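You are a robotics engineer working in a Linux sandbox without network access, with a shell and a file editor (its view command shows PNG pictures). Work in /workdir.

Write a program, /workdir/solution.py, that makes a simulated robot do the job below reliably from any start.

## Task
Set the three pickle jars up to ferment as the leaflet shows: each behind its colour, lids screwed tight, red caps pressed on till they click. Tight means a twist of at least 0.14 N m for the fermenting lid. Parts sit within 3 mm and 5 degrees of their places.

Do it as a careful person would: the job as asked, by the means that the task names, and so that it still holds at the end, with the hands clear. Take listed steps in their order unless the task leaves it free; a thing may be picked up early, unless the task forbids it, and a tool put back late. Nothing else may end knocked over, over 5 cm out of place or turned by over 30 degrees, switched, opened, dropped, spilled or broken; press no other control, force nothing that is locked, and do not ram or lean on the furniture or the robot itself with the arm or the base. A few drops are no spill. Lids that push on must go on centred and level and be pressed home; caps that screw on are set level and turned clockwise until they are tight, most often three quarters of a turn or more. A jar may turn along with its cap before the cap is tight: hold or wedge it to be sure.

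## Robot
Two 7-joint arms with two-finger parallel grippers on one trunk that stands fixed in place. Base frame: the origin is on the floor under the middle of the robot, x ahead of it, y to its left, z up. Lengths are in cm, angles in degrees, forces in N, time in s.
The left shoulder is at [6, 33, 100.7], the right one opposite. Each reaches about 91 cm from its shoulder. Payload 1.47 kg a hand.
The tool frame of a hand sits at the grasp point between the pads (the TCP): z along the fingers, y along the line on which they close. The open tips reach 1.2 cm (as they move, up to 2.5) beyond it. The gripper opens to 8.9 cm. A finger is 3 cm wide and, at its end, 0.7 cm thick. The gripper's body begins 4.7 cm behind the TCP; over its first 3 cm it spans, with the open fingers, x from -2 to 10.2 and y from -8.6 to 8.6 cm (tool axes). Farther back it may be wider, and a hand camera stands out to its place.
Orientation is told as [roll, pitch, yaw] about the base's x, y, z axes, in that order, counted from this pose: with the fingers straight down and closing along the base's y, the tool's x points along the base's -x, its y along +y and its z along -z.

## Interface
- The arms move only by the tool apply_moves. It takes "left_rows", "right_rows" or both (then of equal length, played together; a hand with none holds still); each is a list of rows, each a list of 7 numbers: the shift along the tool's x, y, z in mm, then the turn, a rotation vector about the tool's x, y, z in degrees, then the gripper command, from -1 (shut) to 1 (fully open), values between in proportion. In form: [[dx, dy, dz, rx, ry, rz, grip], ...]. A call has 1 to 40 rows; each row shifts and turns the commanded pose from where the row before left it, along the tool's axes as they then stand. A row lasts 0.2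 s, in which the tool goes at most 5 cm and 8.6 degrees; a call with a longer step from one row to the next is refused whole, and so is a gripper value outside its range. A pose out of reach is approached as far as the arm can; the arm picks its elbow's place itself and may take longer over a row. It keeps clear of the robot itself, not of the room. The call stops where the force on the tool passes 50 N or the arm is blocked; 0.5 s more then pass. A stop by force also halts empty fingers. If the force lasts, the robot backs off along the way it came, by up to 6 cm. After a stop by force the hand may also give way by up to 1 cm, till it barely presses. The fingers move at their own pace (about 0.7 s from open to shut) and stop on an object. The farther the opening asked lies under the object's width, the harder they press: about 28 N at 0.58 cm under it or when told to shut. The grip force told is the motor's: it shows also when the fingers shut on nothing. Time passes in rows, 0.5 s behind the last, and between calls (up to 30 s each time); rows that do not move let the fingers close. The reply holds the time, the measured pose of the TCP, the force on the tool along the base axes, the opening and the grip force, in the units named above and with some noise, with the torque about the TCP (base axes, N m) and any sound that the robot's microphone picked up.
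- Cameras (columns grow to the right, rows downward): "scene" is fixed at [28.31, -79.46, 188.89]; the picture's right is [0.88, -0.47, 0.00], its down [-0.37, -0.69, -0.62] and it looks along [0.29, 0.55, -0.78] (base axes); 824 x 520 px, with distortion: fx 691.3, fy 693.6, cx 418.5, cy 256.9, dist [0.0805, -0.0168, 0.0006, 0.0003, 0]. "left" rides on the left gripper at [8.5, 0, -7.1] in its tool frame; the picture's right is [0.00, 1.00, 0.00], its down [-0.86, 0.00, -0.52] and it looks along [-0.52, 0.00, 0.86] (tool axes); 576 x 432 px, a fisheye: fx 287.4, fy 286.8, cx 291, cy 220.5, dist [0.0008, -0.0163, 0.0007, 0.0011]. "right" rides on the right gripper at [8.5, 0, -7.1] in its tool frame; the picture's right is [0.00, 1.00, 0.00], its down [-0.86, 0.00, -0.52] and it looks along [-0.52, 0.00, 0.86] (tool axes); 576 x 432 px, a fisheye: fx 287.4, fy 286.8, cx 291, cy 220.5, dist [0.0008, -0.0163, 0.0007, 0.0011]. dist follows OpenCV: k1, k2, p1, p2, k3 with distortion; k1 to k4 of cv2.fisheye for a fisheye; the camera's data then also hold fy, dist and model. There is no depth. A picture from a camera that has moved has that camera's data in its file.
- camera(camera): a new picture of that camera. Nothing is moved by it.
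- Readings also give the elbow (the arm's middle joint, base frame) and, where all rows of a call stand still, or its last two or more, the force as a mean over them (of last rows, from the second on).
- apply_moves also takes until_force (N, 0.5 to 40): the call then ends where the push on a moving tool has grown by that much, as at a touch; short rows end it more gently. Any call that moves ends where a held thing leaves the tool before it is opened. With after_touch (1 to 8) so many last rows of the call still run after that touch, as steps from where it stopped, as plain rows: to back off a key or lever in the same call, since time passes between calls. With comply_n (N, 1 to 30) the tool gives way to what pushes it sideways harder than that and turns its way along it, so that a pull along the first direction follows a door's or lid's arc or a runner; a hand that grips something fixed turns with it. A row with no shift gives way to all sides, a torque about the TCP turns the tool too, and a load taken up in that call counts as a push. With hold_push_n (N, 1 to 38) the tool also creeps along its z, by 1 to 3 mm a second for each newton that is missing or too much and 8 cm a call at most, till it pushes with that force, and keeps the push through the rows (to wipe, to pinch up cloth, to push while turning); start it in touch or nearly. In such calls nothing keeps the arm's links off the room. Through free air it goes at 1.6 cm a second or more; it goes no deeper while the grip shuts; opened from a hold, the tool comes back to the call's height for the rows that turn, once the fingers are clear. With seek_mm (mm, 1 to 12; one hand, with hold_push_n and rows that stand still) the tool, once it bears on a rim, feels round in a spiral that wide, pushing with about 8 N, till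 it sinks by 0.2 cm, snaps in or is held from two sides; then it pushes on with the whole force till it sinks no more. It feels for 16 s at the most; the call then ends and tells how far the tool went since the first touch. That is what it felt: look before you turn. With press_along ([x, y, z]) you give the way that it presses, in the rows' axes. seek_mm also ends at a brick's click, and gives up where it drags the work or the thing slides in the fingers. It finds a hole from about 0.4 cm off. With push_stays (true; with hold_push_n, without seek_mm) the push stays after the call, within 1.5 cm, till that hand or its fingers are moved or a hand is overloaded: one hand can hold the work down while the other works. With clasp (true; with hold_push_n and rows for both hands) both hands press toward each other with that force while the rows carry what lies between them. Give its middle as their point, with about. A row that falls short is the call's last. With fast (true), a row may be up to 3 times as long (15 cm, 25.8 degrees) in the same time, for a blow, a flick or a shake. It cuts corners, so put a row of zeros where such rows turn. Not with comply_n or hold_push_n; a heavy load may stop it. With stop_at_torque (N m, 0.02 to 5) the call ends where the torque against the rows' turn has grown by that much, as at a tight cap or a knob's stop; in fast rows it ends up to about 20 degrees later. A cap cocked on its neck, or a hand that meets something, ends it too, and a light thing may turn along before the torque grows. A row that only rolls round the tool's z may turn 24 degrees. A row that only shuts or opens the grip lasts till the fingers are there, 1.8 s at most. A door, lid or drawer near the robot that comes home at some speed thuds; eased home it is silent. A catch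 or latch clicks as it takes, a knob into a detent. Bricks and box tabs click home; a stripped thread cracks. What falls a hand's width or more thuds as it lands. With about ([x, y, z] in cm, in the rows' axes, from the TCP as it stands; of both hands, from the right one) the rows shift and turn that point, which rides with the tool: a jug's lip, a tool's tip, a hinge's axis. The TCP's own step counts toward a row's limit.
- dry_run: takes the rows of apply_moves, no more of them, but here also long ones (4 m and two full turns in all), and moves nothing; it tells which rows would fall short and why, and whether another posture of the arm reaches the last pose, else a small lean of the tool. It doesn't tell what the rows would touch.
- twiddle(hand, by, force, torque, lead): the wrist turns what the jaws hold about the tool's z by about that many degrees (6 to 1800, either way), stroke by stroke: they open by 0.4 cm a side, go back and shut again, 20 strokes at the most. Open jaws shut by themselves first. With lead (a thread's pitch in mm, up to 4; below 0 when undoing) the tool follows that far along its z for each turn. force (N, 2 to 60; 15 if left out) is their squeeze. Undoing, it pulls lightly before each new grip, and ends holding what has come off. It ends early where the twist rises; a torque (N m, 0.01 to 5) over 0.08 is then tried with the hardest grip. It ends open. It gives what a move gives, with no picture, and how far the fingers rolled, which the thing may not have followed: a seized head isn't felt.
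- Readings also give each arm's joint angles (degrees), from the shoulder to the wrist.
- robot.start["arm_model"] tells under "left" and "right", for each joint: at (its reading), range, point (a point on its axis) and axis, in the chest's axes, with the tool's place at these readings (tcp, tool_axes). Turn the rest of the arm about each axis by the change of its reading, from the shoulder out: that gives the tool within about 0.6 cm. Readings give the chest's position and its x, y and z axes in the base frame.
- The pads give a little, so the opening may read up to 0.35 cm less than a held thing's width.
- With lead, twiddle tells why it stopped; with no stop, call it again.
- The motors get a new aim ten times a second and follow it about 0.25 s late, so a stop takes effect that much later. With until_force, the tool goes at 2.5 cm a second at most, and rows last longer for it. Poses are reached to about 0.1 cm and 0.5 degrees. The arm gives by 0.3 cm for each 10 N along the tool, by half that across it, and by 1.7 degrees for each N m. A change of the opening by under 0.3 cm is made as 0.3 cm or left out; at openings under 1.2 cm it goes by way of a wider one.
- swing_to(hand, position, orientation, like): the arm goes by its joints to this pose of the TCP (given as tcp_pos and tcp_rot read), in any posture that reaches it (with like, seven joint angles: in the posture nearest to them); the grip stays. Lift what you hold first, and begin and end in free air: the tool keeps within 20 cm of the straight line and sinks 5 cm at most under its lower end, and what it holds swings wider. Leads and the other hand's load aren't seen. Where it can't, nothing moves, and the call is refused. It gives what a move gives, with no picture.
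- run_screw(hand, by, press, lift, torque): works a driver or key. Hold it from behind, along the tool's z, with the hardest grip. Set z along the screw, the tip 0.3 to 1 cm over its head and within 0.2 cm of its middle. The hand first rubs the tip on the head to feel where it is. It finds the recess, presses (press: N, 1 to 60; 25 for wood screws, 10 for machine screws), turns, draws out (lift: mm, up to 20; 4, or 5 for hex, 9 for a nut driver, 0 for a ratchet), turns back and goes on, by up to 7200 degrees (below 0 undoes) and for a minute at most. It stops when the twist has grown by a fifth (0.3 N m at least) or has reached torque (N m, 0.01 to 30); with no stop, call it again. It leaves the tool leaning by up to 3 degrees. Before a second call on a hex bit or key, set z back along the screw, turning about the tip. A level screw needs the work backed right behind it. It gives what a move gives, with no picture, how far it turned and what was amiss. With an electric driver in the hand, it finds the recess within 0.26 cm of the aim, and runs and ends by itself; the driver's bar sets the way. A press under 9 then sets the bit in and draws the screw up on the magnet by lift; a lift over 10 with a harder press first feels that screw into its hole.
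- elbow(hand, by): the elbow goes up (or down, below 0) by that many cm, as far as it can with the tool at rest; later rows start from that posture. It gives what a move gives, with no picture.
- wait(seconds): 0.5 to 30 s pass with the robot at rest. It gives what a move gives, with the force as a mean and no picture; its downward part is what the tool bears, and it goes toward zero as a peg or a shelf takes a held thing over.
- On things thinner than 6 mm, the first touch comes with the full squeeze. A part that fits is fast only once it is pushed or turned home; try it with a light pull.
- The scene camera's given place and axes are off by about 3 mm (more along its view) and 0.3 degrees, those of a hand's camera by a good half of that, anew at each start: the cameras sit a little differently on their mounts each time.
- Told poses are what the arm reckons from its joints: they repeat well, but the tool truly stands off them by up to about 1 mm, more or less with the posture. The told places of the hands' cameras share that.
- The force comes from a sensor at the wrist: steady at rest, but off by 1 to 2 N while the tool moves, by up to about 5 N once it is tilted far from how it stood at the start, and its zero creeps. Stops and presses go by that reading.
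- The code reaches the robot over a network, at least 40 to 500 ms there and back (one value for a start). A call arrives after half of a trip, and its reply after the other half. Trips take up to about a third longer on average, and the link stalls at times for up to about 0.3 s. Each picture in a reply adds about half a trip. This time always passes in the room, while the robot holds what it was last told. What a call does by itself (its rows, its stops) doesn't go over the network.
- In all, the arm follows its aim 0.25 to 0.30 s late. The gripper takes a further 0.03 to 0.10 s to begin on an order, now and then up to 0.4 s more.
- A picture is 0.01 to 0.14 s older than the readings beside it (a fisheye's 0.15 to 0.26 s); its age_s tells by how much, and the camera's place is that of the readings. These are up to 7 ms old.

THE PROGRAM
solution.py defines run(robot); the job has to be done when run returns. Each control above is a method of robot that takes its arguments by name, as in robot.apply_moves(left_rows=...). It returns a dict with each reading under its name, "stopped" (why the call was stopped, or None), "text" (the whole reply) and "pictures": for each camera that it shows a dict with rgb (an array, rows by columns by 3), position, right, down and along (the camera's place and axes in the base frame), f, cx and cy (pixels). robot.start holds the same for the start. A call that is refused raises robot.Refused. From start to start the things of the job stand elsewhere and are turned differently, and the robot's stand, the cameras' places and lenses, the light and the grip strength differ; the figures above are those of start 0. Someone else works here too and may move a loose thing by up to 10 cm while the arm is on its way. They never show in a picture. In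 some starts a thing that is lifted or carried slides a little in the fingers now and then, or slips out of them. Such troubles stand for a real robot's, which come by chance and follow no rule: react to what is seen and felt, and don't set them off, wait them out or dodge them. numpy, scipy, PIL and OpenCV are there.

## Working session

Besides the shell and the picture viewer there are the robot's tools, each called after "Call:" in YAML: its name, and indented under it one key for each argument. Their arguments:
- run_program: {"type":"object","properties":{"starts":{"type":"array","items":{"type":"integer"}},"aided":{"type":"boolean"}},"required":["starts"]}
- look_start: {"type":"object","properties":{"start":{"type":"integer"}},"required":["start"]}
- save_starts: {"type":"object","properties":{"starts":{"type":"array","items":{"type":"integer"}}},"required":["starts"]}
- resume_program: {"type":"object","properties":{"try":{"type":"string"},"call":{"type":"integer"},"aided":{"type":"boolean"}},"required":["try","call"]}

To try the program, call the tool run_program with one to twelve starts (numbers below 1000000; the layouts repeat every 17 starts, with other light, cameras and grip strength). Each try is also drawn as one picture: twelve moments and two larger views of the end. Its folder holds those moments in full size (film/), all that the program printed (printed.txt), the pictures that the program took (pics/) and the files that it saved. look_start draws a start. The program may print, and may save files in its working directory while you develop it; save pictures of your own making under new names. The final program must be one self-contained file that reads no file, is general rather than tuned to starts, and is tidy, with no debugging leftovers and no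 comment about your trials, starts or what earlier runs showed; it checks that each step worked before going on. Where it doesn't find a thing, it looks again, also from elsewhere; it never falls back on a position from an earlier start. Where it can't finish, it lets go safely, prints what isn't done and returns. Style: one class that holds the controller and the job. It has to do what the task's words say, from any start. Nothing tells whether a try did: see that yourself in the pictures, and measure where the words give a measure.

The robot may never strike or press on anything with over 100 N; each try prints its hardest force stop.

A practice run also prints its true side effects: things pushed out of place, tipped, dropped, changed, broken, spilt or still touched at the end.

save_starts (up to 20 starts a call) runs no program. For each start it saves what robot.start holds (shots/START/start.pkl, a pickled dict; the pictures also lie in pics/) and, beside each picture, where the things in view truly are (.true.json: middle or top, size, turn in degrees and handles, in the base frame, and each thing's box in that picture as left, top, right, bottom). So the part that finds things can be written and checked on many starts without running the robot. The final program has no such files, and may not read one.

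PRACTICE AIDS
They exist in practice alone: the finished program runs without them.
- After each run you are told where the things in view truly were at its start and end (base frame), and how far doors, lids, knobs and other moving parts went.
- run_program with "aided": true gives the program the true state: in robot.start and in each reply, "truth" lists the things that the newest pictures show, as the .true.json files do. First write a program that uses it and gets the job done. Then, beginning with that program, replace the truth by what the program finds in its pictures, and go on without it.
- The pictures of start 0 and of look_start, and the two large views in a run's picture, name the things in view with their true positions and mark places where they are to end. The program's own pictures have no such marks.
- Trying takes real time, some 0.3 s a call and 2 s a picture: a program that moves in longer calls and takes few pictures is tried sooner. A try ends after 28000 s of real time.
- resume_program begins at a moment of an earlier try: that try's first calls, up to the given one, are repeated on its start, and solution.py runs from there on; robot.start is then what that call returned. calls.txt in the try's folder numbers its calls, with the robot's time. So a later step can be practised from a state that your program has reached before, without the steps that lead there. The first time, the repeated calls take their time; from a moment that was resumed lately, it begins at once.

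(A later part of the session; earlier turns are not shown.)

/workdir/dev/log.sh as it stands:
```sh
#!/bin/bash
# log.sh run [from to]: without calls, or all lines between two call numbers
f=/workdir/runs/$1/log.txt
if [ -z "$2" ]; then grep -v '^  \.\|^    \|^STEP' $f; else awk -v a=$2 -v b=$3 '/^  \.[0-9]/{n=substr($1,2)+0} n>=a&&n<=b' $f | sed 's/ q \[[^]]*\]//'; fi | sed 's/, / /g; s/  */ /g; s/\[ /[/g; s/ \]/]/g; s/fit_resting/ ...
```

```bash
cd /workdir && W=150 dev/log.sh 032_start250 355 470 | grep -v "^ \.\(4[0-5]\|39\)" | head -120
```

```text
 .356 t805 ap l14 until=6 [54. -22.51 81.75] [-.5 67.9 134.4] F [.3 1.1 .3] T [-.07 .03 -.16] w 4.28 
 fr #357 airlock [54.32 -22.81 78.65] sc .66 moved [.01 -.03 -.03]
 .358 t806 ap l1 [53.99 -22.51 81.75] [-.5 67.9 134.4] F [.3 1.0 .3] T [-.06 .03 -.14] w 3.37 
 .359 t808 ap l4 [54. -22.48 82.62] [-.5 67.9 134.4] F [.5 .6 -.2] T [-.07 .01 -.13] w 3.32 
LINE_UP green
 .360 t814 ap l27 [71.12 -3.38 96.62] [-.1 67.8 149.8] F [.5 1.0 -.4] T [-.1 -.01 -.17] w 3.32 
 fh #361 airlock [71.73 -3.73 93.46] sc .61 tilt 6.6 slid [.28 -. .76] 6.8
 fw #361 lid [69.41 -2.27 84.85] sc .80 moved [.13 .02 .]
 .362 t817 ap l7 [69.12 -2.15 95.26] [-.1 60.8 149.9] F [.7 .9 -.5] T [-.11 .0 -.16] w 3.32 
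 fh #363 airlock [69.35 -2.28 92.04] sc .60 tilt 1.0 slid [.24 -. .68] 6.2
 fw #363 lid [69.4 -2.27 84.85] sc .83 moved [.13 .02 .]
 .364 t818 ap l3 [69.21 -2.19 94.85] [.3 61.6 150.2] F [.6 .7 -.1] T [-.08 .03 -.14] w 3.32 
 .365 t820 ap l2 [69.21 -2.19 94.87] [.2 61.6 150.2] F [.7 .7 -.1] T [-.07 .04 -.14] w 3.32 
 .366 t821 ap l2 [69.12 -2.1 94.89] [.2 61.6 150.2] F [.6 .8 .1] T [-.07 .06 -.15] w 3.32 
 .367 t822 ap l2 [69.11 -2.11 94.89] [.2 61.6 150.2] F [.6 .7 .1] T [-.06 .05 -.13] w 3.32 
 .368 t823 ap l2 [69.11 -2.11 94.89] [.2 61.6 150.2] F [.7 .8 .0] T [-.08 .05 -.15] w 3.32 
 .369 t825 ap l15 until=3.0 [69.14 -2.09 94.05] [.2 61.6 150.2] F [.7 .9 .3] T [-.11 .01 -.16] w 3.32 in row 7 (left hand): the force on the tool chan
 lower 2.14 foot [69.39 -2.25 86.14]
 .370 t826 ap l11 until=5.0 [69.14 -2.09 94.05] [.3 61.6 150.2] F [.7 .6 .7] T [-.09 .02 -.14] w 3.32 in row 4 (left hand): the force on the tool chan
 lower 2.14 foot [69.38 -2.25 86.14]
 .371 t828 ap l2 [69.1 -2.09 94.76] [.3 61.6 150.2] F [.8 .9 -.4] T [-.11 .02 -.17] w 3.32 
LINE_UP green
 .372 t830 ap l7 [71.12 -3.4 96.58] [-.2 62.0 149.9] F [1.1 .5 -.4] T [-.08 .03 -.13] w 3.32 
 fh #373 airlock [71.45 -3.58 93.4] sc .57 tilt 1.1 slid [.32 . .77] 7.1
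 fw #373 lid [69.38 -2.24 84.85] sc .81 moved [.1 .05 .01]
 .374 t832 ap l7 [69.13 -2.1 95.12] [-.3 61.1 149.8] F [.8 .6 -.4] T [-.08 .02 -.13] w 3.32 
 fh #375 airlock [69.38 -2.23 91.91] sc .58 tilt .8 slid [.23 . .66] 6.1
 fw #375 lid [69.39 -2.26 84.86] sc .84 moved [.11 .04 .01]
 .376 t834 ap l2 [69.16 -2.1 94.8] [.1 61.9 150.1] F [.9 .7 -.5] T [-.1 .01 -.16] w 3.32 
 .377 t835 ap l2 [69.07 -2.11 94.77] [.1 61.9 150.1] F [.9 .7 -.3] T [-.08 .02 -.15] w 3.32 
 .378 t836 ap l2 [69.17 -2.09 94.82] [.1 61.9 150.1] F [.8 .8 -.2] T [-.09 .03 -.16] w 3.32 
 .379 t837 ap l2 [69.06 -2.05 94.79] [.1 61.9 150.1] F [.8 1.0 -.4] T [-.11 .02 -.18] w 3.32 
 .380 t838 ap l2 [69.2 -2.08 94.81] [.1 61.9 150.1] F [.6 1.0 -.2] T [-.1 .03 -.17] w 3.32 
 .381 t840 ap l15 until=3.0 [69.17 -2.08 94.04] [.1 61.9 150.1] F [.9 .5 .1] T [-.11 .0 -.14] w 3.32 in row 7 (left hand): the force on the tool chang
 lower 2.13 foot [69.44 -2.25 86.13]
 .382 t842 ap l11 until=5.0 [69.17 -2.07 94.04] [.1 61.9 150.1] F [1.2 .4 .2] T [-.13 .0 -.16] w 3.32 in row 4 (left hand): the force on the tool chan
 lower 2.13 foot [69.44 -2.24 86.13]
 .383 t843 ap l2 [69.17 -2.07 94.78] [.1 61.9 150.1] F [.6 .7 -.7] T [-.12 -.04 -.14] w 3.32 
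 .384 t844 ap l2 [69.28 -2.32 94.83] [.1 61.9 150.1] F [.7 .7 -.5] T [-.1 .0 -.14] w 3.32 
 .385 t845 ap l2 [69.28 -2.2 94.82] [.1 61.9 150.1] F [.5 .9 -.3] T [-.11 .01 -.15] w 3.32 
 .386 t846 ap l2 [69.39 -2.19 94.82] [.1 61.9 150.1] F [.3 .7 -.2] T [-.09 .0 -.11] w 3.32 
 .387 t847 ap l2 [69.39 -2.19 94.83] [.1 61.9 150.1] F [.4 .9 -.4] T [-.11 -.01 -.13] w 3.32 
 .388 t848 ap l2 [69.3 -2.18 94.84] [.1 61.9 150.1] F [.4 .8 -.4] T [-.11 -.02 -.13] w 3.32 
 .389 t850 ap l15 until=3.0 [69.28 -2.17 94.05] [.1 61.9 150.1] F [.8 .3 .3] T [-.11 -.05 -.11] w 3.32 in row 7 (left hand): the force on the tool cha
 lower 2.14 foot [69.55 -2.34 86.14]
 lower 2.14 foot [69.55 -2.34 86.14]
 lower 2.14 foot [69.22 -2.09 86.14]
 lower 2.14 foot [69.22 -2.09 86.14]
 lower 2.13 foot [69.34 -2.43 86.13]
 lower 2.13 foot [69.35 -2.43 86.13]
 lower 2.17 foot [69.48 -2.05 86.17]
 lower 2.17 foot [69.48 -2.05 86.17]
 lower 2.12 foot [69.77 -2.45 86.12]
 lower 2.12 foot [69.77 -2.45 86.12]
 lower 2.15 foot [68.94 -2.06 86.15]
 lower 2.15 foot [68.94 -2.06 86.15]
LINE_UP green
 fh #422 airlock [71.48 -3.49 93.43] sc .58 tilt 1.0 slid [.33 -. .76] 7.1
 fw #422 lid [69.38 -2.26 84.85] sc .79 moved [.1 .03 .01]
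 fh #424 airlock [69.28 -2.18 91.91] sc .59 tilt 1.0 slid [.23 -. .68] 6.2
 fw #424 lid [69.39 -2.27 84.86] sc .83 moved [.12 .03 .01]
 lower 2.13 foot [69.32 -2.31 86.13]
 lower 2.13 foot [69.32 -2.31 86.13]
 lower 2.13 foot [69.57 -2.37 86.13]
 lower 2.13 foot [69.57 -2.37 86.13]
 lower 2.13 foot [69.15 -2.12 86.13]
 lower 2.13 foot [69.15 -2.12 86.13]
 lower 2.12 foot [69.3 -2.49 86.12]
 lower 2.12 foot [69.3 -2.49 86.12]
 lower 2.13 foot [69.49 -2.07 86.13]
 lower 2.13 foot [69.49 -2.07 86.13]
 lower 2.09 foot [69.85 -2.57 86.09]
 lower 2.09 foot [69.85 -2.57 86.09]
 .460 t947 ap l5 [68.68 -1.88 94.79] [-.5 61.7 149.6] F [.9 .8 -.3] T [-.1 .04 -.16] w 3.32 
 .461 t949 ap l15 until=3.0 [68.67 -1.88 94.06] [-.5 61.7 149.5] F [1.0 .5 .4] T [-.09 .02 -.13] w 3.32 in row 7 (left hand): the force on the tool ch
 lower 2.14 foot [68.95 -2. 86.14]
 .462 t950 ap l11 until=5.0 [68.67 -1.88 94.06] [-.5 61.7 149.5] F [.8 .4 .8] T [-.06 .04 -.1] w 3.32 in row 4 (left hand): the force on the tool chan
 lower 2.14 foot [68.95 -2. 86.14]
 .463 t952 ap l2 [68.64 -1.89 94.78] [-.5 61.7 149.6] F [.6 .8 .0] T [-.08 .06 -.15] w 3.32 
PRINT Trouble: the airlock does not go into its seat
 fh #464 airlock [68.94 -2.05 91.53] sc .58 tilt .2 slid [.22 . .72] 6.2
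 .465 t954 ap l6 [68.65 -1.9 96.31] [-.5 61.7 149.6] F [1.0 1.0 -.4] T [-.11 .04 -.19] w 3.32 
 .466 t962 ap l36 [60.94 56.04 103.86] [.2 60.0 -157.8] F [1.5 .3 -.2] T [-.05 .1 .02] w 3.32 
 REFUSED swing_to it found no way there; nothing moved
 .468 t963 sw l0 [66.3 59.18 112.07] [-7.6 58.6 -162.1] F [1.6 .9 -.6] T [-.07 .07 -.01] w 3.32 
 .469 t966 sw l0 [60.99 56. 103.98] [.2 9.9 -158.1] F [.7 .2 -.1] T [-.06 .09 .0] w 3.32 
SET_DOWN [58. 8. 73.96]
 .470 t976 ap l40 [58.02 10.7 86.45] [5.1 59.0 156.7] F [.9 1.2 -.6] T [-.14 .0 -.2] w 3.32 
```

```bash
cd /workdir && W=140 dev/log.sh 032_start250 346 358; echo ....; W=140 dev/log.sh 032_start250 469 600 | grep -v "^ \.[0-9]* t[0-9]* \(ap\|sw\) .*w 8\." | head -120; cat runs/032_start250/printed.txt | tail -20; ls runs/032_start250 | head -30
```

```text
 .346 t786 ap l5 [70.26 14.14 92.61] [-.3 8.3 165.1] F [.2 .3 4.4] T [-.03 .03 -.01] w 3.4 
 .347 t788 ap l4 [70.31 14.13 92.61] [-.3 8.1 165.1] F [-2.9 1.2 8.2] T [.04 .2 .01] w 3.4 
 .348 t790 ap l4 [70.26 14.14 92.62] [-.2 8.2 165.1] F [1.4 .1 -.1] T [-.08 -.04 -.02] w 3.4 
 .349 t791 ap l1 [70.26 14.14 92.62] [-.2 8.2 165.1] F [.2 .3 -.2] T [-.07 .0 -.02] w 4.28 
 .350 t793 ap l7 [70.24 14.17 97.98] [-.2 8.2 165.1] F [.4 .2 -.3] T [-.06 .04 -.02] w 4.28 
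 fw #351 airlock [70.38 14.13 89.11] sc .44 moved [.05 .06 .01]
STEP after call 351
PICK airlock [54.32 -22.73 78.72] left lean 68 cost .2
 .352 t799 ap l22 [53.76 -22.28 87.68] [.5 68.2 135.4] F [.0 .9 -.1] T [-.09 -.02 -.1] w 4.28 
 .353 t800 ap l2 [54.07 -22.45 87.6] [-.5 67.9 134.4] F [.2 .7 .0] T [-.08 -.01 -.11] w 4.28 
 .354 t801 ap l1 [54.07 -22.44 87.59] [-.5 67.9 134.4] F [.4 .8 .1] T [-.07 .02 -.13] w 4.28 
 fr #355 airlock [54.31 -22.78 78.67] sc .62 moved [-.01 -.05 -.04]
 .356 t805 ap l14 until=6 [54. -22.51 81.75] [-.5 67.9 134.4] F [.3 1.1 .3] T [-.07 .03 -.16] w 4.28 
 fr #357 airlock [54.32 -22.81 78.65] sc .66 moved [.01 -.03 -.03]
 .358 t806 ap l1 [53.99 -22.51 81.75] [-.5 67.9 134.4] F [.3 1.0 .3] T [-.06 .03 -.14] w 3.37 
....
 .469 t966 sw l0 [60.99 56. 103.98] [.2 9.9 -158.1] F [.7 .2 -.1] T [-.06 .09 .0] w 3.32 
SET_DOWN [58. 8. 73.96]
 .470 t976 ap l40 [58.02 10.7 86.45] [5.1 59.0 156.7] F [.9 1.2 -.6] T [-.14 .0 -.2] w 3.32 
 .471 t978 ap l5 [57.86 8.26 85.51] [-.4 61.8 149.8] F [.6 .7 -.2] T [-.08 .02 -.13] w 3.32 
 .472 t979 ap l2 [57.64 8.19 85.73] [-.4 61.8 149.8] F [1.0 .7 -.5] T [-.11 .02 -.16] w 3.32 
 fh #473 airlock [57.93 8.04 82.53] sc .66 tilt .3 slid [.24 -. .66] 6.0
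 .474 t981 ap l6 [57.68 8.13 85.65] [-.4 61.8 149.8] F [.6 .6 -.1] T [-.07 .05 -.12] w 3.32 
 .475 t986 ap l21 until=2.0 [57.59 8.14 81.79] [-.4 61.8 149.7] F [1.0 .6 -.2] T [-.1 .01 -.14] w 3.32 in row 21 (left hand): the force on t
 lower .33 foot [57.87 8.01 73.89]
 .476 t987 ap l1 [57.59 8.14 81.79] [-.4 61.8 149.8] F [.9 .7 -.3] T [-.1 .02 -.14] w 4.32 
 .477 t989 ap l7 [57.56 8.24 87.17] [-.4 61.8 149.8] F [1.2 .6 .1] T [-.08 .09 -.16] w 4.32 
 .478 t998 ap l40 [60.88 53.69 103.07] [1.0 59.7 -159.6] F [1.0 .1 -.6] T [-.02 -.01 .02] w 4.32 
 .479 t1000 ap l5 [61.06 56.09 103.84] [.2 59.9 -158.0] F [1.1 .5 -.1] T [-.06 .05 -.02] w 4.32 
 .480 t1004 sw l0 [61. 56.02 104.02] [.0 10.0 -158.0] F [.8 -.1 -.1] T [-.01 .11 .0] w 4.32 
 .481 t1010 ap l26 [64.23 7.85 103.87] [.3 25.0 156.8] F [.4 .0 -.3] T [-.05 .02 -.03] w 4.32 
 .486 t1022 ap r15 [76.44 -39.98 100.48] [-.2 19.9 -180.0] F [.4 .1 -.2] T [-.01 .01 -.02] w 6.68 
SCENE [483 488 490 492 494 496 498 502 505 507 509 511 513] {'purple': 3 'orange': 2 'green': 2} 
 stand [68.69 6.06 75.68] .43 
 leaflet [90.43 -23.66 74.52] .78 
 mat [67.18 37.06 74.48] .84 
 mat [68.49 -21.89 74.48] .74 
 rack [77. -21.88 76.08] .84 
 cap [61.01 -29.4 75.88] .79 
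 cap [61. -21.91 75.88] .74 
 cap [61. -14.41 75.85] .72 
 float [68.53 -21.9 76.9] .77 
 float [73.36 -33.31 76.94] .68 
 float [52.18 -2.28 75.97] .64 
 airlock [53.97 .8 75.54] .50 L 
 airlock [58.03 -37.99 78.77] .35 
STEP after call 513
PICK airlock [58.03 -37.99 78.77] right lean 16 cost .8
 .517 t1092 ap r1 [57.77 -37.97 87.65] [.0 15.7 179.9] F [.4 .3 -.4] T [-.06 .01 -.02] w 4.32 
 fr #518 airlock [58. -38.04 78.72] sc .55 moved [-.03 -.05 -.05]
 .519 t1096 ap r13 until=6 [57.78 -38.05 82.1] [.0 15.7 179.9] F [.5 .6 -.3] T [-.08 .04 -.03] w 4.32 
 fr #520 airlock [58.01 -38.07 78.72] sc .56 moved [.01 -.03 -.]
 .521 t1097 ap r1 [57.79 -38.04 82.12] [.0 15.7 179.9] F [.6 .6 -.3] T [-.08 .03 -.03] w 3.32 
 .522 t1099 ap r4 [57.78 -38.06 82.99] [.0 15.7 179.9] F [.5 .0 -.7] T [.01 .02 -.01] w 3.32 
LINE_UP green
 .523 t1104 ap r23 [65.96 -4.03 96.8] [.0 15.7 -150.1] F [.2 .0 -.8] T [.02 -.03 -.02] w 3.32 
 fh #524 airlock [66.17 -3.91 93.4] sc .35 tilt .3 slid [. . .] .0
 fw #524 lid [69.36 -2.31 84.94] sc .87 moved [-.02 -.11 .01]
 .525 t1107 ap r7 [69.03 -2.4 95.23] [.0 15.7 -150.1] F [.4 .4 -.6] T [-.04 .01 -.02] w 3.32 
 fh #526 airlock [69.24 -2.28 91.83] sc .37 tilt .3 slid [. . .] .0
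 fw #526 lid [69.35 -2.3 84.94] sc .86 moved [-.03 -.1 .01]
 .527 t1109 ap r3 [69.04 -2.37 95.] [.0 15.7 -150.2] F [.7 .2 -.3] T [-.03 .05 -.01] w 3.32 
 .528 t1110 ap r2 [69.14 -2.4 94.98] [.0 15.7 -150.2] F [.6 .4 -.3] T [-.07 .05 -.02] w 3.32 
 .529 t1114 ap r14 until=3.0 [69.12 -2.46 92.62] [-.1 15.8 -150.2] F [1.2 .3 .5] T [.08 -.05 .0] w 3.32 in row 14 (right hand): the force on
 lower .44 foot [69.32 -2.33 84.52]
PRESS ('right' 8)
 .530 t1115 ap r2 [69.12 -2.46 92.62] [-.1 15.8 -150.2] F [.9 .2 .1] T [.07 -.02 .0] w 3.32 
 .531 t1117 ap r5 [69.12 -2.45 92.62] [.0 15.9 -150.2] F [-.4 -.5 5.1] T [.0 .07 .01] w 3.32 
 .532 t1118 ap r4 [69.09 -2.47 92.62] [-.1 16.1 -150.2] F [-.4 -.2 6.9] T [-.01 .04 -.01] w 3.32 
 .533 t1119 ap r3 [69.09 -2.47 92.62] [-.1 16.2 -150.2] F [-.1 -.1 7.5] T [-.02 .05 -.01] w 3.32 
 .534 t1121 ap r4 [69.11 -2.45 92.62] [.0 15.8 -150.2] F [1.3 .0 .6] T [.06 -.03 .01] w 3.32 
 .535 t1122 ap r1 [69.07 -2.46 92.58] [.0 15.8 -150.2] F [.4 .0 -.4] T [.02 .01 .0] w 4.32 
 .536 t1124 ap r7 [69.07 -2.41 98.04] [.0 15.8 -150.1] F [.1 .1 -.3] T [-.02 -.04 -.02] w 4.32 
 fw #537 airlock [69.3 -2.31 89.2] sc .30 moved [-.08 -.11 .02]
STEP after call 537
PICK airlock [53.97 .8 75.54] right lean 82 35 cost 7.9
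 .538 t1136 ap r25 [55.87 -3.07 81.84] [16.2 -8.2 142.7] F [.5 -.3 -.4] T [.05 .07 .0] w 4.32 
 fr #540 airlock [53.88 .89 75.64] sc .72 tilt 90.4 moved [-.08 .1 .1]
 fr #542 airlock [53.99 .82 75.77] sc .72 tilt 90.3 moved [.12 -.07 .12]
 .544 t1143 ap r1 [55.91 -3.01 77.56] [16.1 -8.2 142.7] F [.5 .1 .4] T [-.01 .05 .01] w 3.49 
 .545 t1144 ap r4 [55.91 -2.97 78.35] [16.2 -8.2 142.7] F [.2 -.2 -.8] T [.03 .03 .0] w 3.49 
SET_DOWN [60.35 1.93 75.68]
 .546 t1153 ap r39 [55.47 9.32 81.32] [16.3 -7.8 -62.1] F [.4 -.1 -.3] T [.01 .02 -.01] w 3.49 
 fh #547 airlock [58.06 5.92 79.5] sc .12 tilt 90.1 slid [. . .] .0
 .548 t1156 ap r6 [55.46 9.33 81.32] [16.3 -7.8 -62.1] F [.3 .0 -.5] T [.01 .0 -.02] w 3.49 
 .549 t1161 ap r22 until=2.0 [55.48 9.41 77.54] [16.3 -7.8 -62.1] F [.3 .3 .1] T [-.04 -.01 -.02] w 3.49 in row 22 (right hand): the force o
 lower .45 foot [60.43 1.94 75.73]
 .550 t1162 ap r1 [55.47 9.4 77.53] [16.3 -7.8 -62.1] F [.5 .3 -.4] T [-.05 .03 -.03] w 4.28 
 .551 t1164 ap r6 [55.47 9.44 82.15] [16.4 -7.8 -62.1] F [.5 .3 -.7] T [-.05 .02 -.02] w 4.28 
STEP after call 551
PICK airlock [58.08 6.01 75.68] right lean 72 cost 1.4
 .552 t1166 ap r8 [56.59 8.61 81.61] [.0 -18.0 -59.9] F [.4 .1 -.4] T [-.04 .03 -.02] w 4.28 
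 .553 t1167 ap r1 [56.59 8.61 81.62] [.1 -18.0 -59.9] F [.3 .2 -.3] T [-.05 .01 -.01] w 4.28 
 fr #554 airlock [57.8 5.94 75.67] sc .07 tilt 90.0 moved [-.73 -.3 -.]
PRINT Trouble: the airlock is not where it was
 .555 t1175 ap r34 [61.1 -55.92 103.94] [.2 9.8 158.2] F [.3 .4 -.6] T [-.06 .0 -.01] w 4.28 
 .556 t1176 sw r0 [61. -56.01 104.06] [.2 9.9 158.2] F [.3 .3 -.9] T [-.05 -.01 -.01] w 4.28 
 .562 t1194 ap r15 [76.47 -39.99 100.43] [-.1 20.1 179.7] F [.1 .1 -.4] T [-.02 -.03 -.02] w 4.28 
Trouble: the airlock does not go into its seat
Trouble: the airlock is not where it was
All three jars are set up.
calls.txt
film
film.png
log.txt
looks.pkl
pics
printed.txt
scene.pkl
scene513.pkl
scene629.pkl
solution.py
state108.pkl
state135.pkl
state155.pkl
state189.pkl
state210.pkl
state254.pkl
state276.pkl
state29.pkl
state328.pkl
state351.pkl
state45.pkl
state513.pkl
state537.pkl
state551.pkl
state629.pkl
state656.pkl
state679.pkl
state701.pkl
state71.pkl
```

```bash
cd /workdir && cat dev/pics.py; ls runs/032_start250/pics | sed -n 1,400p | grep png | tr '\n' ' ' | cut -c1-3000
```

```text
# pics.py cols scale run n n run n ...
import sys; sys.path.insert(0,'dev')
from looks import *
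ims=[]
for a in sys.argv[3:]:
    if '_' in a: view,L=looks(a);continue
    im=np.clip(view(int(a)).rgb[...,::-1],0,255).astype(np.uint8).copy();im=cv2.resize(im,None,fx=float(sys.argv[2]),fy=float(sys.argv[2]),interpolation=cv2.INTER_AREA);cv2.putText(im,a,(4,16),0,.6,(255,255,0),2);ims.append(im)
cv2.imwrite('dev/a.png',tile(ims,int(sys.argv[1])))
000_left.png 000_right.png 000_scene.png 005_right.png 009_right.png 011_right.png 014_right.png 016_right.png 019_right.png 025_left.png 027_left.png 030_left.png 032_left.png 035_left.png 037_left.png 044_right.png 046_right.png 053_right.png 065_left.png 067_left.png 074_left.png 076_left.png 087_left.png 090_left.png 096_left.png 099_left.png 106_left.png 109_left.png 120_left.png 122_left.png 130_left.png 133_left.png 139_left.png 141_left.png 148_left.png 150_left.png 160_left.png 163_left.png 169_left.png 171_left.png 176_left.png 178_left.png 185_left.png 188_left.png 191_left.png 226_left.png 228_left.png 233_left.png 235_left.png 245_left.png 248_left.png 250_left.png 295_left.png 297_left.png 304_left.png 306_left.png 315_left.png 320_right.png 323_right.png 377_left.png 379_left.png 383_left.png 385_left.png 394_left.png 398_left.png 401_left.png 405_left.png 407_left.png 417_left.png 419_left.png 468_left.png 470_left.png 511_left.png 520_left.png 531_left.png 536_right.png 538_right.png 540_right.png 542_right.png 544_right.png 546_right.png 550_left.png 554_left.png 556_left.png 558_left.png 560_left.png 562_left.png 567_right.png 569_right.png 573_right.png 575_right.png 587_right.png 590_right.png 592_right.png 597_right.png 604_right.png 610_left.png 615_right.png 617_right.png 619_right.png 621_right.png 623_right.png 625_right.png 629_left.png 631_left.png 633_left.png 635_left.png 637_left.png 640_left.png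 644_right.png 646_right.png 649_right.png 651_right.png 653_right.png 655_right.png 657_right.png 659_right.png 661_right.png 665_left.png 667_left.png 669_left.png 671_left.png 673_left.png 676_left.png 678_left.png 680_left.png 682_left.png 688_right.png 690_right.png 694_right.png 697_right.png 710_right.png 715_right.png 717_right.png 722_right.png 724_right.png 733_right.png 740_left.png 742_left.png 746_left.png 748_left.png 756_left.png 761_right.png 763_right.png 767_right.png 769_right.png 775_right.png 780_left.png 782_left.png 787_left.png 789_left.png 805_left.png 810_right.png 813_right.png 817_right.png 819_right.png 834_right.png 840_left.png 842_left.png 846_left.png 848_left.png 864_left.png 867_left.png 872_right.png 
```

```bash
cd /workdir && export OMP_NUM_THREADS=1 OPENBLAS_NUM_THREADS=1 && python3 dev/pics.py 3 0.9 032_start250 357 361 363 464 540 542 547 554 483
```

```text
(no output)
```

View /workdir/dev/a.png

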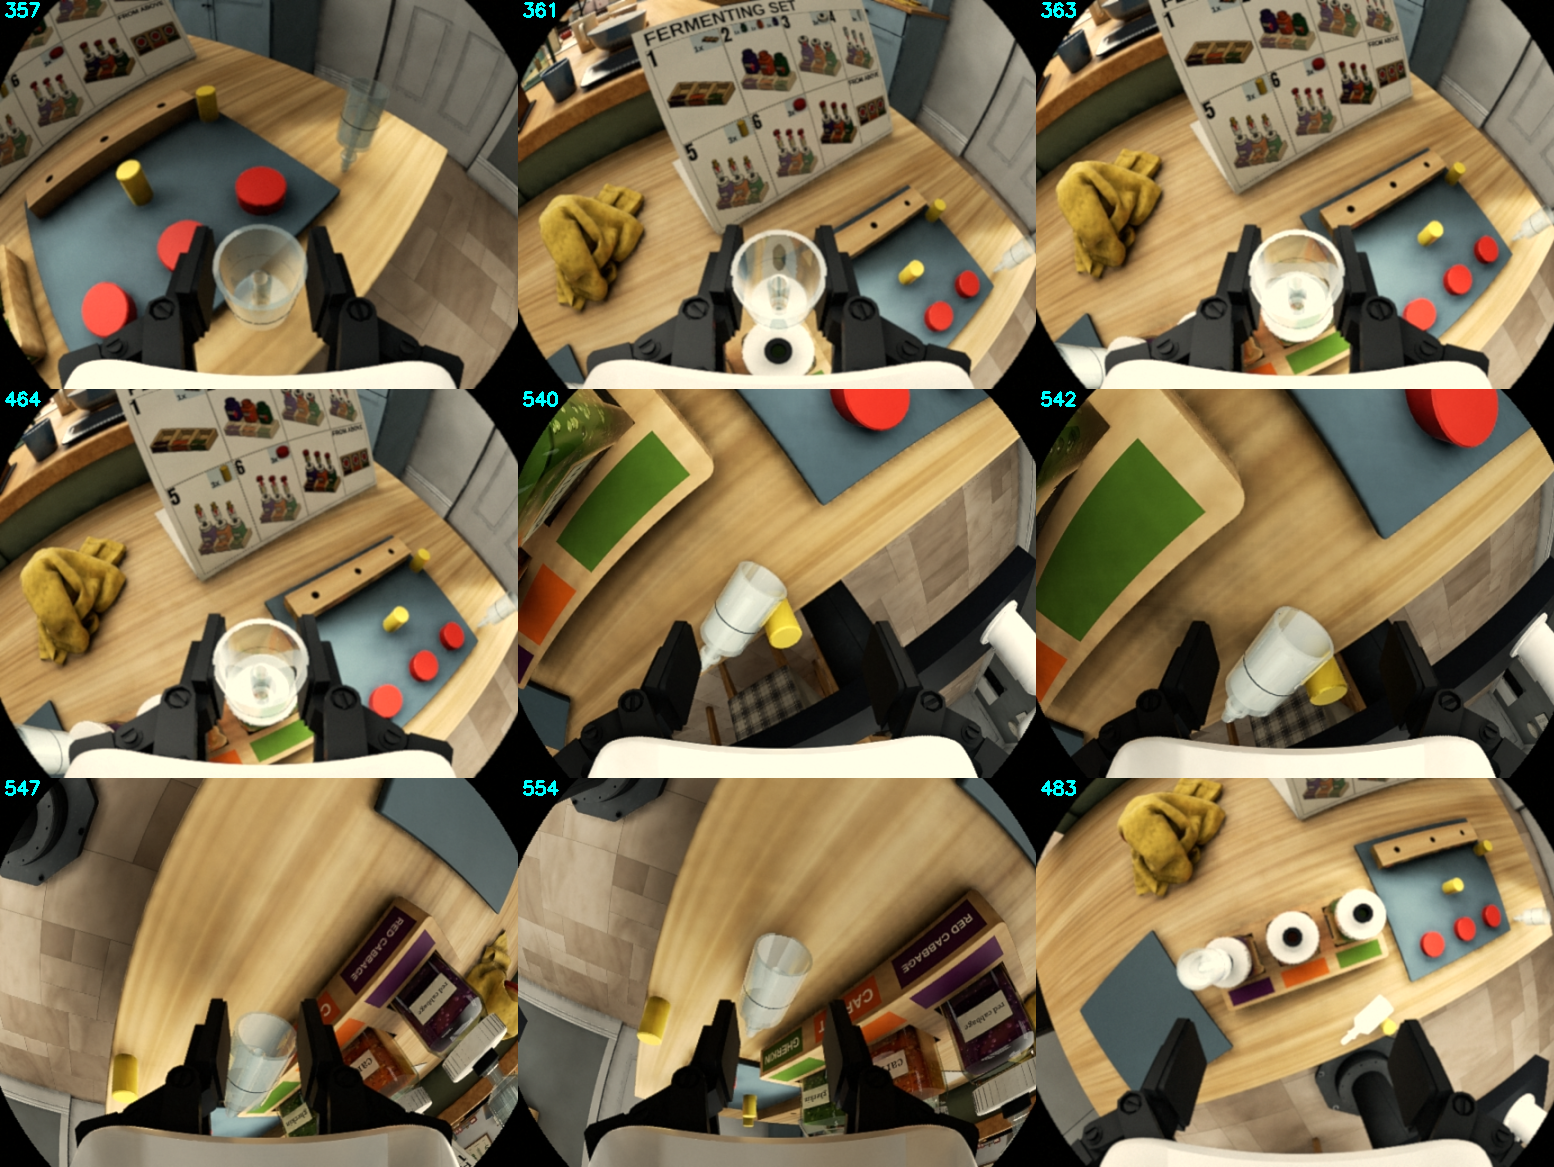

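```bash
cd /workdir && cat dev/looks.py && cat dev/src/z_debug.py
```

```text
# looks.py size zoom cols run n1 n2 ... : overlays of the fits made on pictures n
import sys; sys.path.insert(0,'dev')
from lib import *
def looks(run):
    shots,L=pickle.load(open(f'runs/{run}/looks.pkl','rb'))
    files=sorted([f for f in glob.glob(f'runs/{run}/pics/*.png') if '/000_' not in f],key=lambda f:int(os.path.basename(f).split('_')[0]))
    calls=[int(l.split()[0]) for l in open(f'runs/{run}/calls.txt') if l.split()[-1]=='camera']
    def view(n):
        pic,*a=shots[n];f=files[pic['k']-max(s[0]['k'] for s in shots.values())-1] if 'k' in pic else files[calls.index(n)]
        assert pic['hand'] in f
        pic=dict(pic,rgb=cv2.imread(f)[...,::-1]);v=make_view(pic,*a);v.n=n;return v
    return view,L
if __name__=='__main__':
    ims=[];size,zoom,cols=int(sys.argv[1]),float(sys.argv[2]),int(sys.argv[3]);name=None
    for a in sys.argv[4:]:
        if '_' in a: view,L=looks(a);continue
        if not a.isdigit(): name=None if a=='rgb' else a;continue
        n=int(a);v=view(n)
        best={}
        for l in L:
            if l[2][-1]==n and (l[0] not in best or l[1].score>best[l[0]].score): best[l[0]]=l[1]
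        P=list(best.values())
        im=draw(v,P,at=None if P else v.p+v.R@[0,0,3],size=size,zoom=zoom,name=name);cv2.putText(im,a,(4,16),0,.6,(255,255,0),2);ims.append(im)
    cv2.imwrite('dev/a.png',tile(ims,cols))


# ================================================================ development logging
import pickle, builtins, traceback, time as _time
np.set_printoptions(precision=2, suppress=True, linewidth=200)
_S = Record(truth=[], n=0, looks=[], calls=0, quiet=0, k=0, all={}, first=1)
def _log(*a):
    with open("log.txt", "a") as f: builtins.print(*a, file=f)
def print(*a):
    _log("PRINT", *a); builtins.print(str(" ".join(map(str, a)))[-110:])
_NAME = {'cap':'dust cap','float':'airlock float','lid':'fermenting lid','airlock':'airlock','stand':'jar stand','purple':'red cabbage jar','orange':'carrot jar','green':'gherkin jar'}
def _err(part):
    C = [t for t in _S.truth if t['name'] == _NAME.get(part.colour or part.kind)]
    s = f"{part.colour or ''}{part.kind} {middle(part)} sc {getattr(part,'score',0):.2f} tilt {angle_between(part.R[:,2],Z):.1f}"
    if not C: return s
    t = min(C, key=lambda t: np.linalg.norm(t['centre'] - middle(part)))
    return s + f" ERR {middle(part) - t['centre']} ttilt {t['tilt']}" + (f" dyaw {wrap(heading(part.R[:,0]) - t['yaw']):.1f}" if part.kind in ('jar', 'stand') else f" tyaw {t['yaw']}")
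class _Robot:
    def __init__(s, r): s.r = r; s.start = r.start; s.Refused = r.Refused
    def __getattr__(s, name):
        def call(**kw):
            _S.calls += 1
            try: L = getattr(s.r, name)(**kw)
            except s.Refused as e: _log("  REFUSED", name, e); raise
            if name == 'camera':
                _S.truth = L.get('truth') or []; _S.n = _S.calls; _S.k += 1
                for t in _S.truth: _S.all[t['name'], round(t['centre'][0]), round(t['centre'][1])] = t
                return L
            h = kw.get('hand') or ('left' if 'left_rows' in kw else 'right')
            extra = {k[:50]: str(v)[:70] for k, v in L.items() if not k.startswith(('left_', 'right_', 'chest')) and k not in ('text', 'truth', 'pictures', 'time', 'stopped') and 'joints allow' not in k and 'stopped' not in k}
            _log(f"  .{_S.calls} t{L['time']:.0f} {name[:2]} {h[0]}{len(kw.get(h+'_rows',[]))}", *[f"{k[:5]}={v}" for k, v in kw.items() if np.isscalar(v) and k != 'hand'], np.array(L[h+'_tcp_pos']), L[h+'_tcp_rot'], 'F', L[h+'_contact_force'], 'T', L[h+'_ft_torque'], 'w', L[h+'_width'], 'q', [round(q) for q in L[h+'_joint angles']], (L['stopped'] or '')[8:100], extra or '')
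            if WATCH and L[h+'_tcp_pos'][2] > 90:
                T = s.r.camera(camera=h).get('truth'); _S.calls += 1; _S.k += 1
                near = [t for t in T if np.linalg.norm(np.subtract(t['centre'], L[h+'_tcp_pos'])[:2]) < 3 and t['centre'][2] > 78]
                _log('    WATCH', *[f"{t['name'][-5:]} {t['centre']} t{t['tilt']} y{t['yaw']:.0f}" for t in near])
            return L
        return call
def _wrap_method(name, before=None, after=None):
    f = getattr(Fermenter, name)
    def g(self, *a, **k):
        if before: _log(name.upper(), before(self, *a, **k))
        r = f(self, *a, **k)
        if after:
            t = after(self, r, *a, **k)
            if t: _log(' ' + name, t)
        return r
    setattr(Fermenter, name, g)
def _wrap_function(name, after):
    f = globals()[name]
    def g(*a, **k):
        r = f(*a, **k); t = after(r, *a, **k)
        if t: _log(' ' + name, f'#{_S.n}', t)
        return r
    globals()[name] = g
def _keep(tag, part, views, start=None):
    _S.looks.append((tag, part, [v.n for v in views], start, _S.truth))
def _fit_resting(r, part, views, rise=0.5):
    if not _S.quiet:
        _keep('rest', r, views, part); return _err(r) + f" moved {r.p - part.p}"
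_fit_widely = fit_widely
def fit_widely(part, views, *a, **k):
    _S.quiet += 1; r = _fit_widely(part, views, *a, **k); _S.quiet -= 1
    if not _S.quiet: _log(' fw', f'#{_S.n}', _fit_resting(r, part, views))
    return r
def _fit_held(r, held, views, *a):
    view = views[-1]
    w = moved(r, view.p + view.R @ r.p, view.R @ r.R); _keep('held', w, [view], held)
    return _err(w) + f" slid {r.p - held.p} {turn_vector(r.R @ held.R.T)[1]:.1f}"
_shots = {}
def _make_view(r, picture, p, R, width, mount, gain):
    r.n = picture['n']; _shots[r.n] = ({k: v for k, v in picture.items() if k != 'rgb'}, p, R, width, mount, gain)
_wrap_function('fit_resting', _fit_resting); _wrap_function('fit_held', _fit_held); _wrap_function('make_view', _make_view)
_read_scene = read_scene
def read_scene(views, *a):
    _S.quiet = 1; sc = _read_scene(views, *a); _S.quiet = 0
    if sc:
        _log('SCENE', [v.n for v in views], sc.built, *[f"\n    {p.colour or ''}{p.kind} {middle(p)} {p.score:.2f} {'L' * int(is_lying(p))} {getattr(p, 'sure', '')}" for p in [sc.stand] + sc.fixed + sc.loose])
        pickle.dump(sc, open(f'scene{"" if _S.first else _S.calls}.pkl', 'wb'))
        if _S.first and _S.all: pickle.dump(list(_S.all.values()), open('truth0.pkl', 'wb'))
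        _S.first = 0
    return sc
def _snap(self, r, hand): r[0]['n'] = _S.n; r[0]['k'] = _S.k; r[0]['hand'] = hand
_wrap_method('snapshot', after=_snap)
_wrap_method('pick', lambda s, g: f"{g.part.colour or ''}{g.part.kind} {middle(g.part)} {g.hand} lean {g.lean} {g.skew or ''} cost {g.cost:.1f}")
_wrap_method('set_down', lambda s, m: f"{m.p}")
_wrap_method('line_up', lambda s, m, *a: m.colour)
_wrap_method('tighten', lambda s, c: c); _wrap_method('press_cap', lambda s, c: c); _wrap_method('press', lambda s, *a, **k: a)
_wrap_method('turn_tight', after=lambda s, r, h, axis, rest, room: f"{r} {s.twist(h, axis) - rest:.2f} turned {[round(v) for v in s.turned.values()]} room {room:.0f}")
_wrap_method('lower', after=lambda s, r, *a, **k: f"{r:.2f} foot {s.load().p}")
def _step(s):
    pickle.dump({k: v for k, v in vars(s).items() if k not in ('robot', 'reply')}, open(f'state{_S.calls}.pkl', 'wb')) if STATES else 0
    return f'after call {_S.calls}'
_wrap_method('step', _step)
STATES = 0; RESUME = None; WATCH = 0
def run(robot):
    try:
        f = Fermenter(_Robot(robot))
        if RESUME:
            import zlib, base64
            vars(f).update(pickle.loads(zlib.decompress(base64.b64decode(RESUME))))
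            try:
                while f.undone(): f.step()
            except RuntimeError as e: print('FAILED', e)
        else: f.run()
    except Exception: print("CRASH", traceback.format_exc())
    _shots[-1] = ({'k': _S.k},)
    pickle.dump((_shots, _S.looks), open('looks.pkl', 'wb')); _log('END cpu', _time.process_time())
```

```bash
cd /workdir && export OMP_NUM_THREADS=1 OPENBLAS_NUM_THREADS=1 && python3 dev/looks.py 170 3 3 032_start250 357 361 363 424 464 473; grep -n "^  \.\(35[689]\|36[0-9]\) " runs/032_start250/log.txt | sed 's/.*\(\.[0-9]* t[0-9]*\).* w /\1 w /' | cut -c1-100
```

```text
.356 t805 w 4.28 q [56, 57, -6, 101, 7, -45, 2]  
.358 t806 w 3.37 q [56, 57, -6, 101, 7, -45, 2]  
.359 t808 w 3.32 q [56, 55, -6, 102, 7, -44, 2]  
.360 t814 w 3.32 q [34, 37, -8, 105, -9, -30, 11]  
.362 t817 w 3.32 q [32, 32, -6, 110, -11, -23, 12]  
.364 t818 w 3.32 q [32, 33, -6, 110, -11, -25, 11]  
.365 t820 w 3.32 q [32, 33, -6, 110, -11, -25, 11]  
.366 t821 w 3.32 q [32, 32, -6, 110, -11, -25, 11]  
.367 t822 w 3.32 q [32, 33, -6, 110, -11, -25, 11]  
.368 t823 w 3.32 q [32, 33, -6, 110, -11, -25, 11]  
.369 t825 w 3.32 q [32, 34, -7, 110, -10, -26, 11] in row 7 (left hand): the force on the tool chang
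```

View /workdir/dev/a.png

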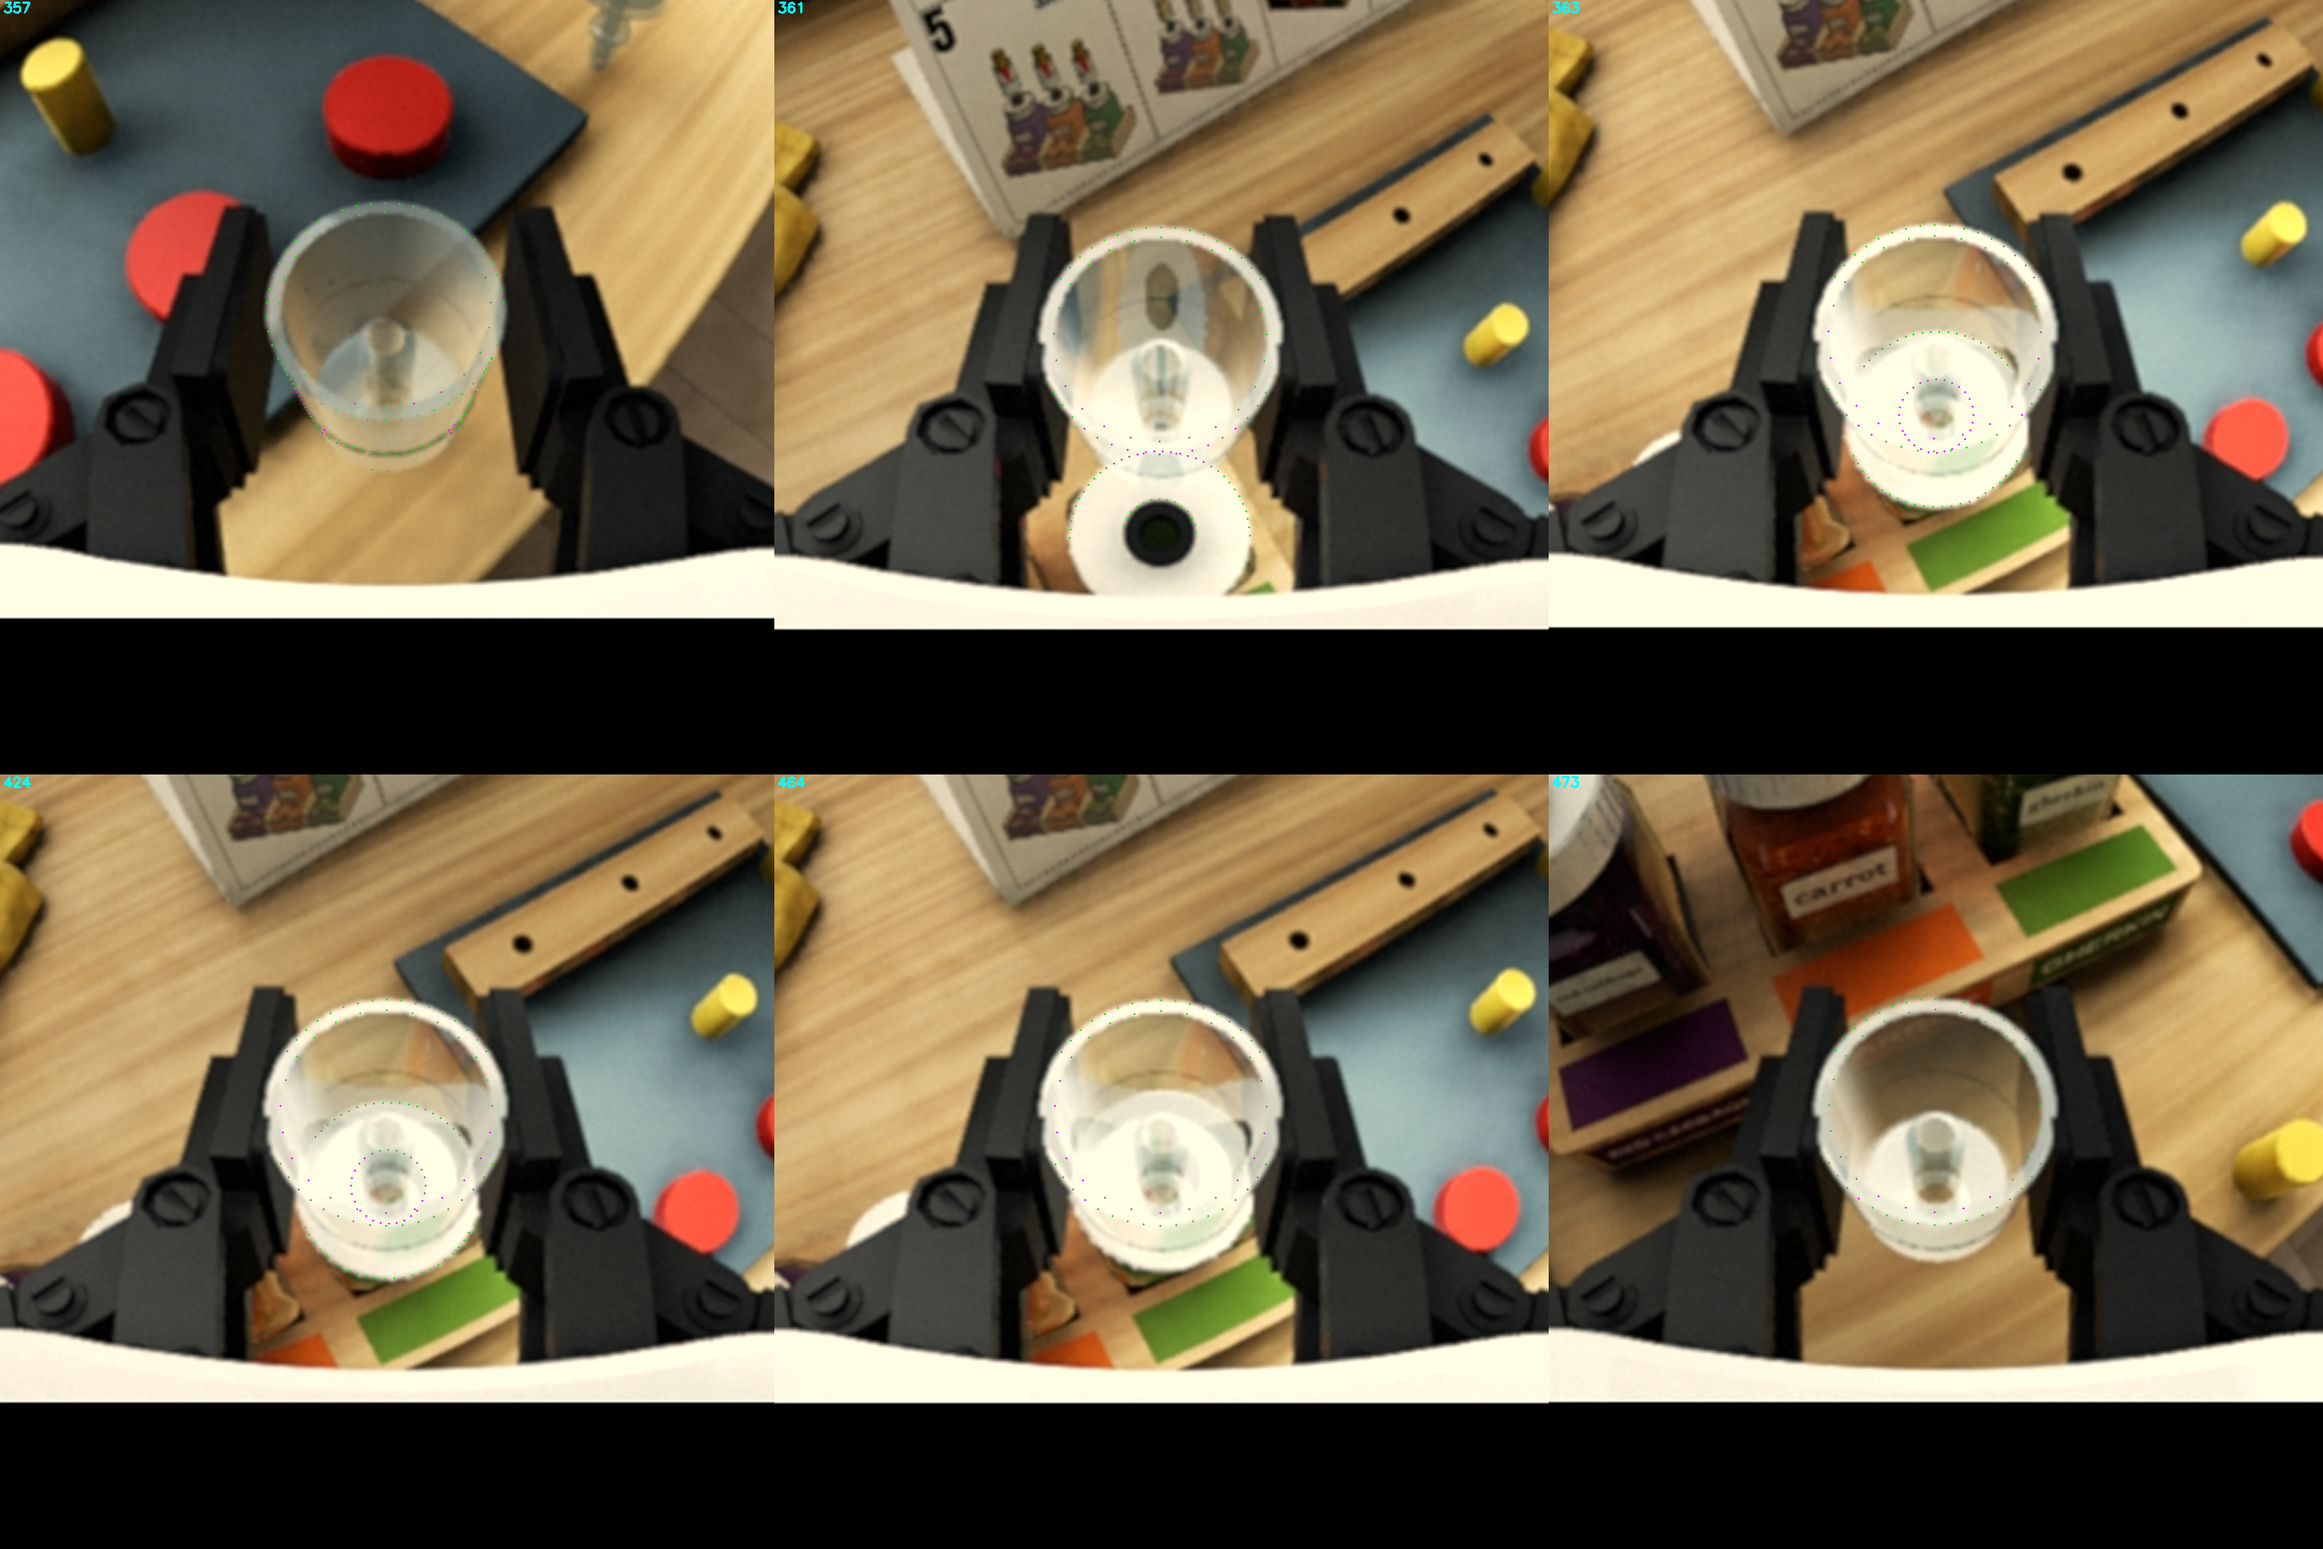

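```bash
cd /workdir && cat dev/lib.py | head -60; ls runs | grep -c . ; ls runs/*/looks.pkl | wc -l; du -sh runs; cat dev/sub.py
```

```text
import glob, os, pickle, sys
_d=os.path.dirname(os.path.abspath(__file__))
for _f in sorted(glob.glob(_d+'/src/[a-y]_*.py')): exec(compile(open(_f).read(),_f,'exec'))
from cam import survey, tile
def load(run):
    V,T=survey(run);out=[]
    for vs in (V[:6],V[6:]):
        views=[make_view(v,*v['pose'],OPEN,np.zeros(6),1) for v in vs]
        e,g=mount_error(views),white_balance(views)
        out+=[make_view(v,*v['pose'],OPEN,e,g) for v in vs]
    return out,T
NAME={'cap':'dust cap','float':'airlock float','lid':'fermenting lid','airlock':'airlock','stand':'jar stand','purple':'red cabbage jar','orange':'carrot jar','green':'gherkin jar'}
def vs_truth(part,T):
    n=NAME.get(part.colour if part.kind=='jar' else part.kind);C=[t for t in T if t['name']==n]
    if not C: return None,np.zeros(3)
    t=min(C,key=lambda t:np.linalg.norm(t['centre']-middle(part)));return t,middle(part)-t['centre']
def draw(view,parts,at=None,size=50,zoom=4,name=None):
    im=np.clip(view.rgb[...,::-1],0,255).astype(np.uint8) if name is None else np.clip(filtered(view,name)*2.5,0,255).astype(np.uint8)[...,None].repeat(3,2)
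    c=project(view,middle(parts[0]) if at is None else at)
    M=np.array([[zoom,0,(size-c[0])*zoom],[0,zoom,(size-c[1])*zoom]]);im=cv2.warpAffine(im,M,(int(2*size*zoom),)*2,flags=cv2.INTER_CUBIC)
    for part in parts:
        f=match_edges(part,view,2)
        if f:
            for q,o,w in zip(project(view,f[0]),f[2],f[3]):
                w=w*np.exp(-(o/2)**2);cv2.circle(im,tuple(int(round(x)) for x in M@[*q,1]),1,(255*(1-w),255*w,255*(1-w)),-1)
    return im
np.set_printoptions(precision=2,suppress=True,linewidth=170)
def thaw(f):
    D=pickle.load(open(f,'rb'))
    for d in D: d.v.rgb,d.v.open,d.v.clear=map(np.float32,(d.v.rgb,d.v.open,d.v.clear))
    return D
141
120
7.4G	runs
def sub(f,a,b,n=1):
    f='/workdir/dev/src/'+f if '/' not in f else f
    s=open(f).read(); assert a in s,(f,a[:80]); assert n==0 or s.count(a)==n,(f,s.count(a),a[:80]); open(f,'w').write(s.replace(a,b))
def between(f,a,b,new):
    f='/workdir/dev/src/'+f
    s=open(f).read(); i=s.index(a); j=s.index(b,i+1) if b else len(s); open(f,'w').write(s[:i]+new+s[j:])
```

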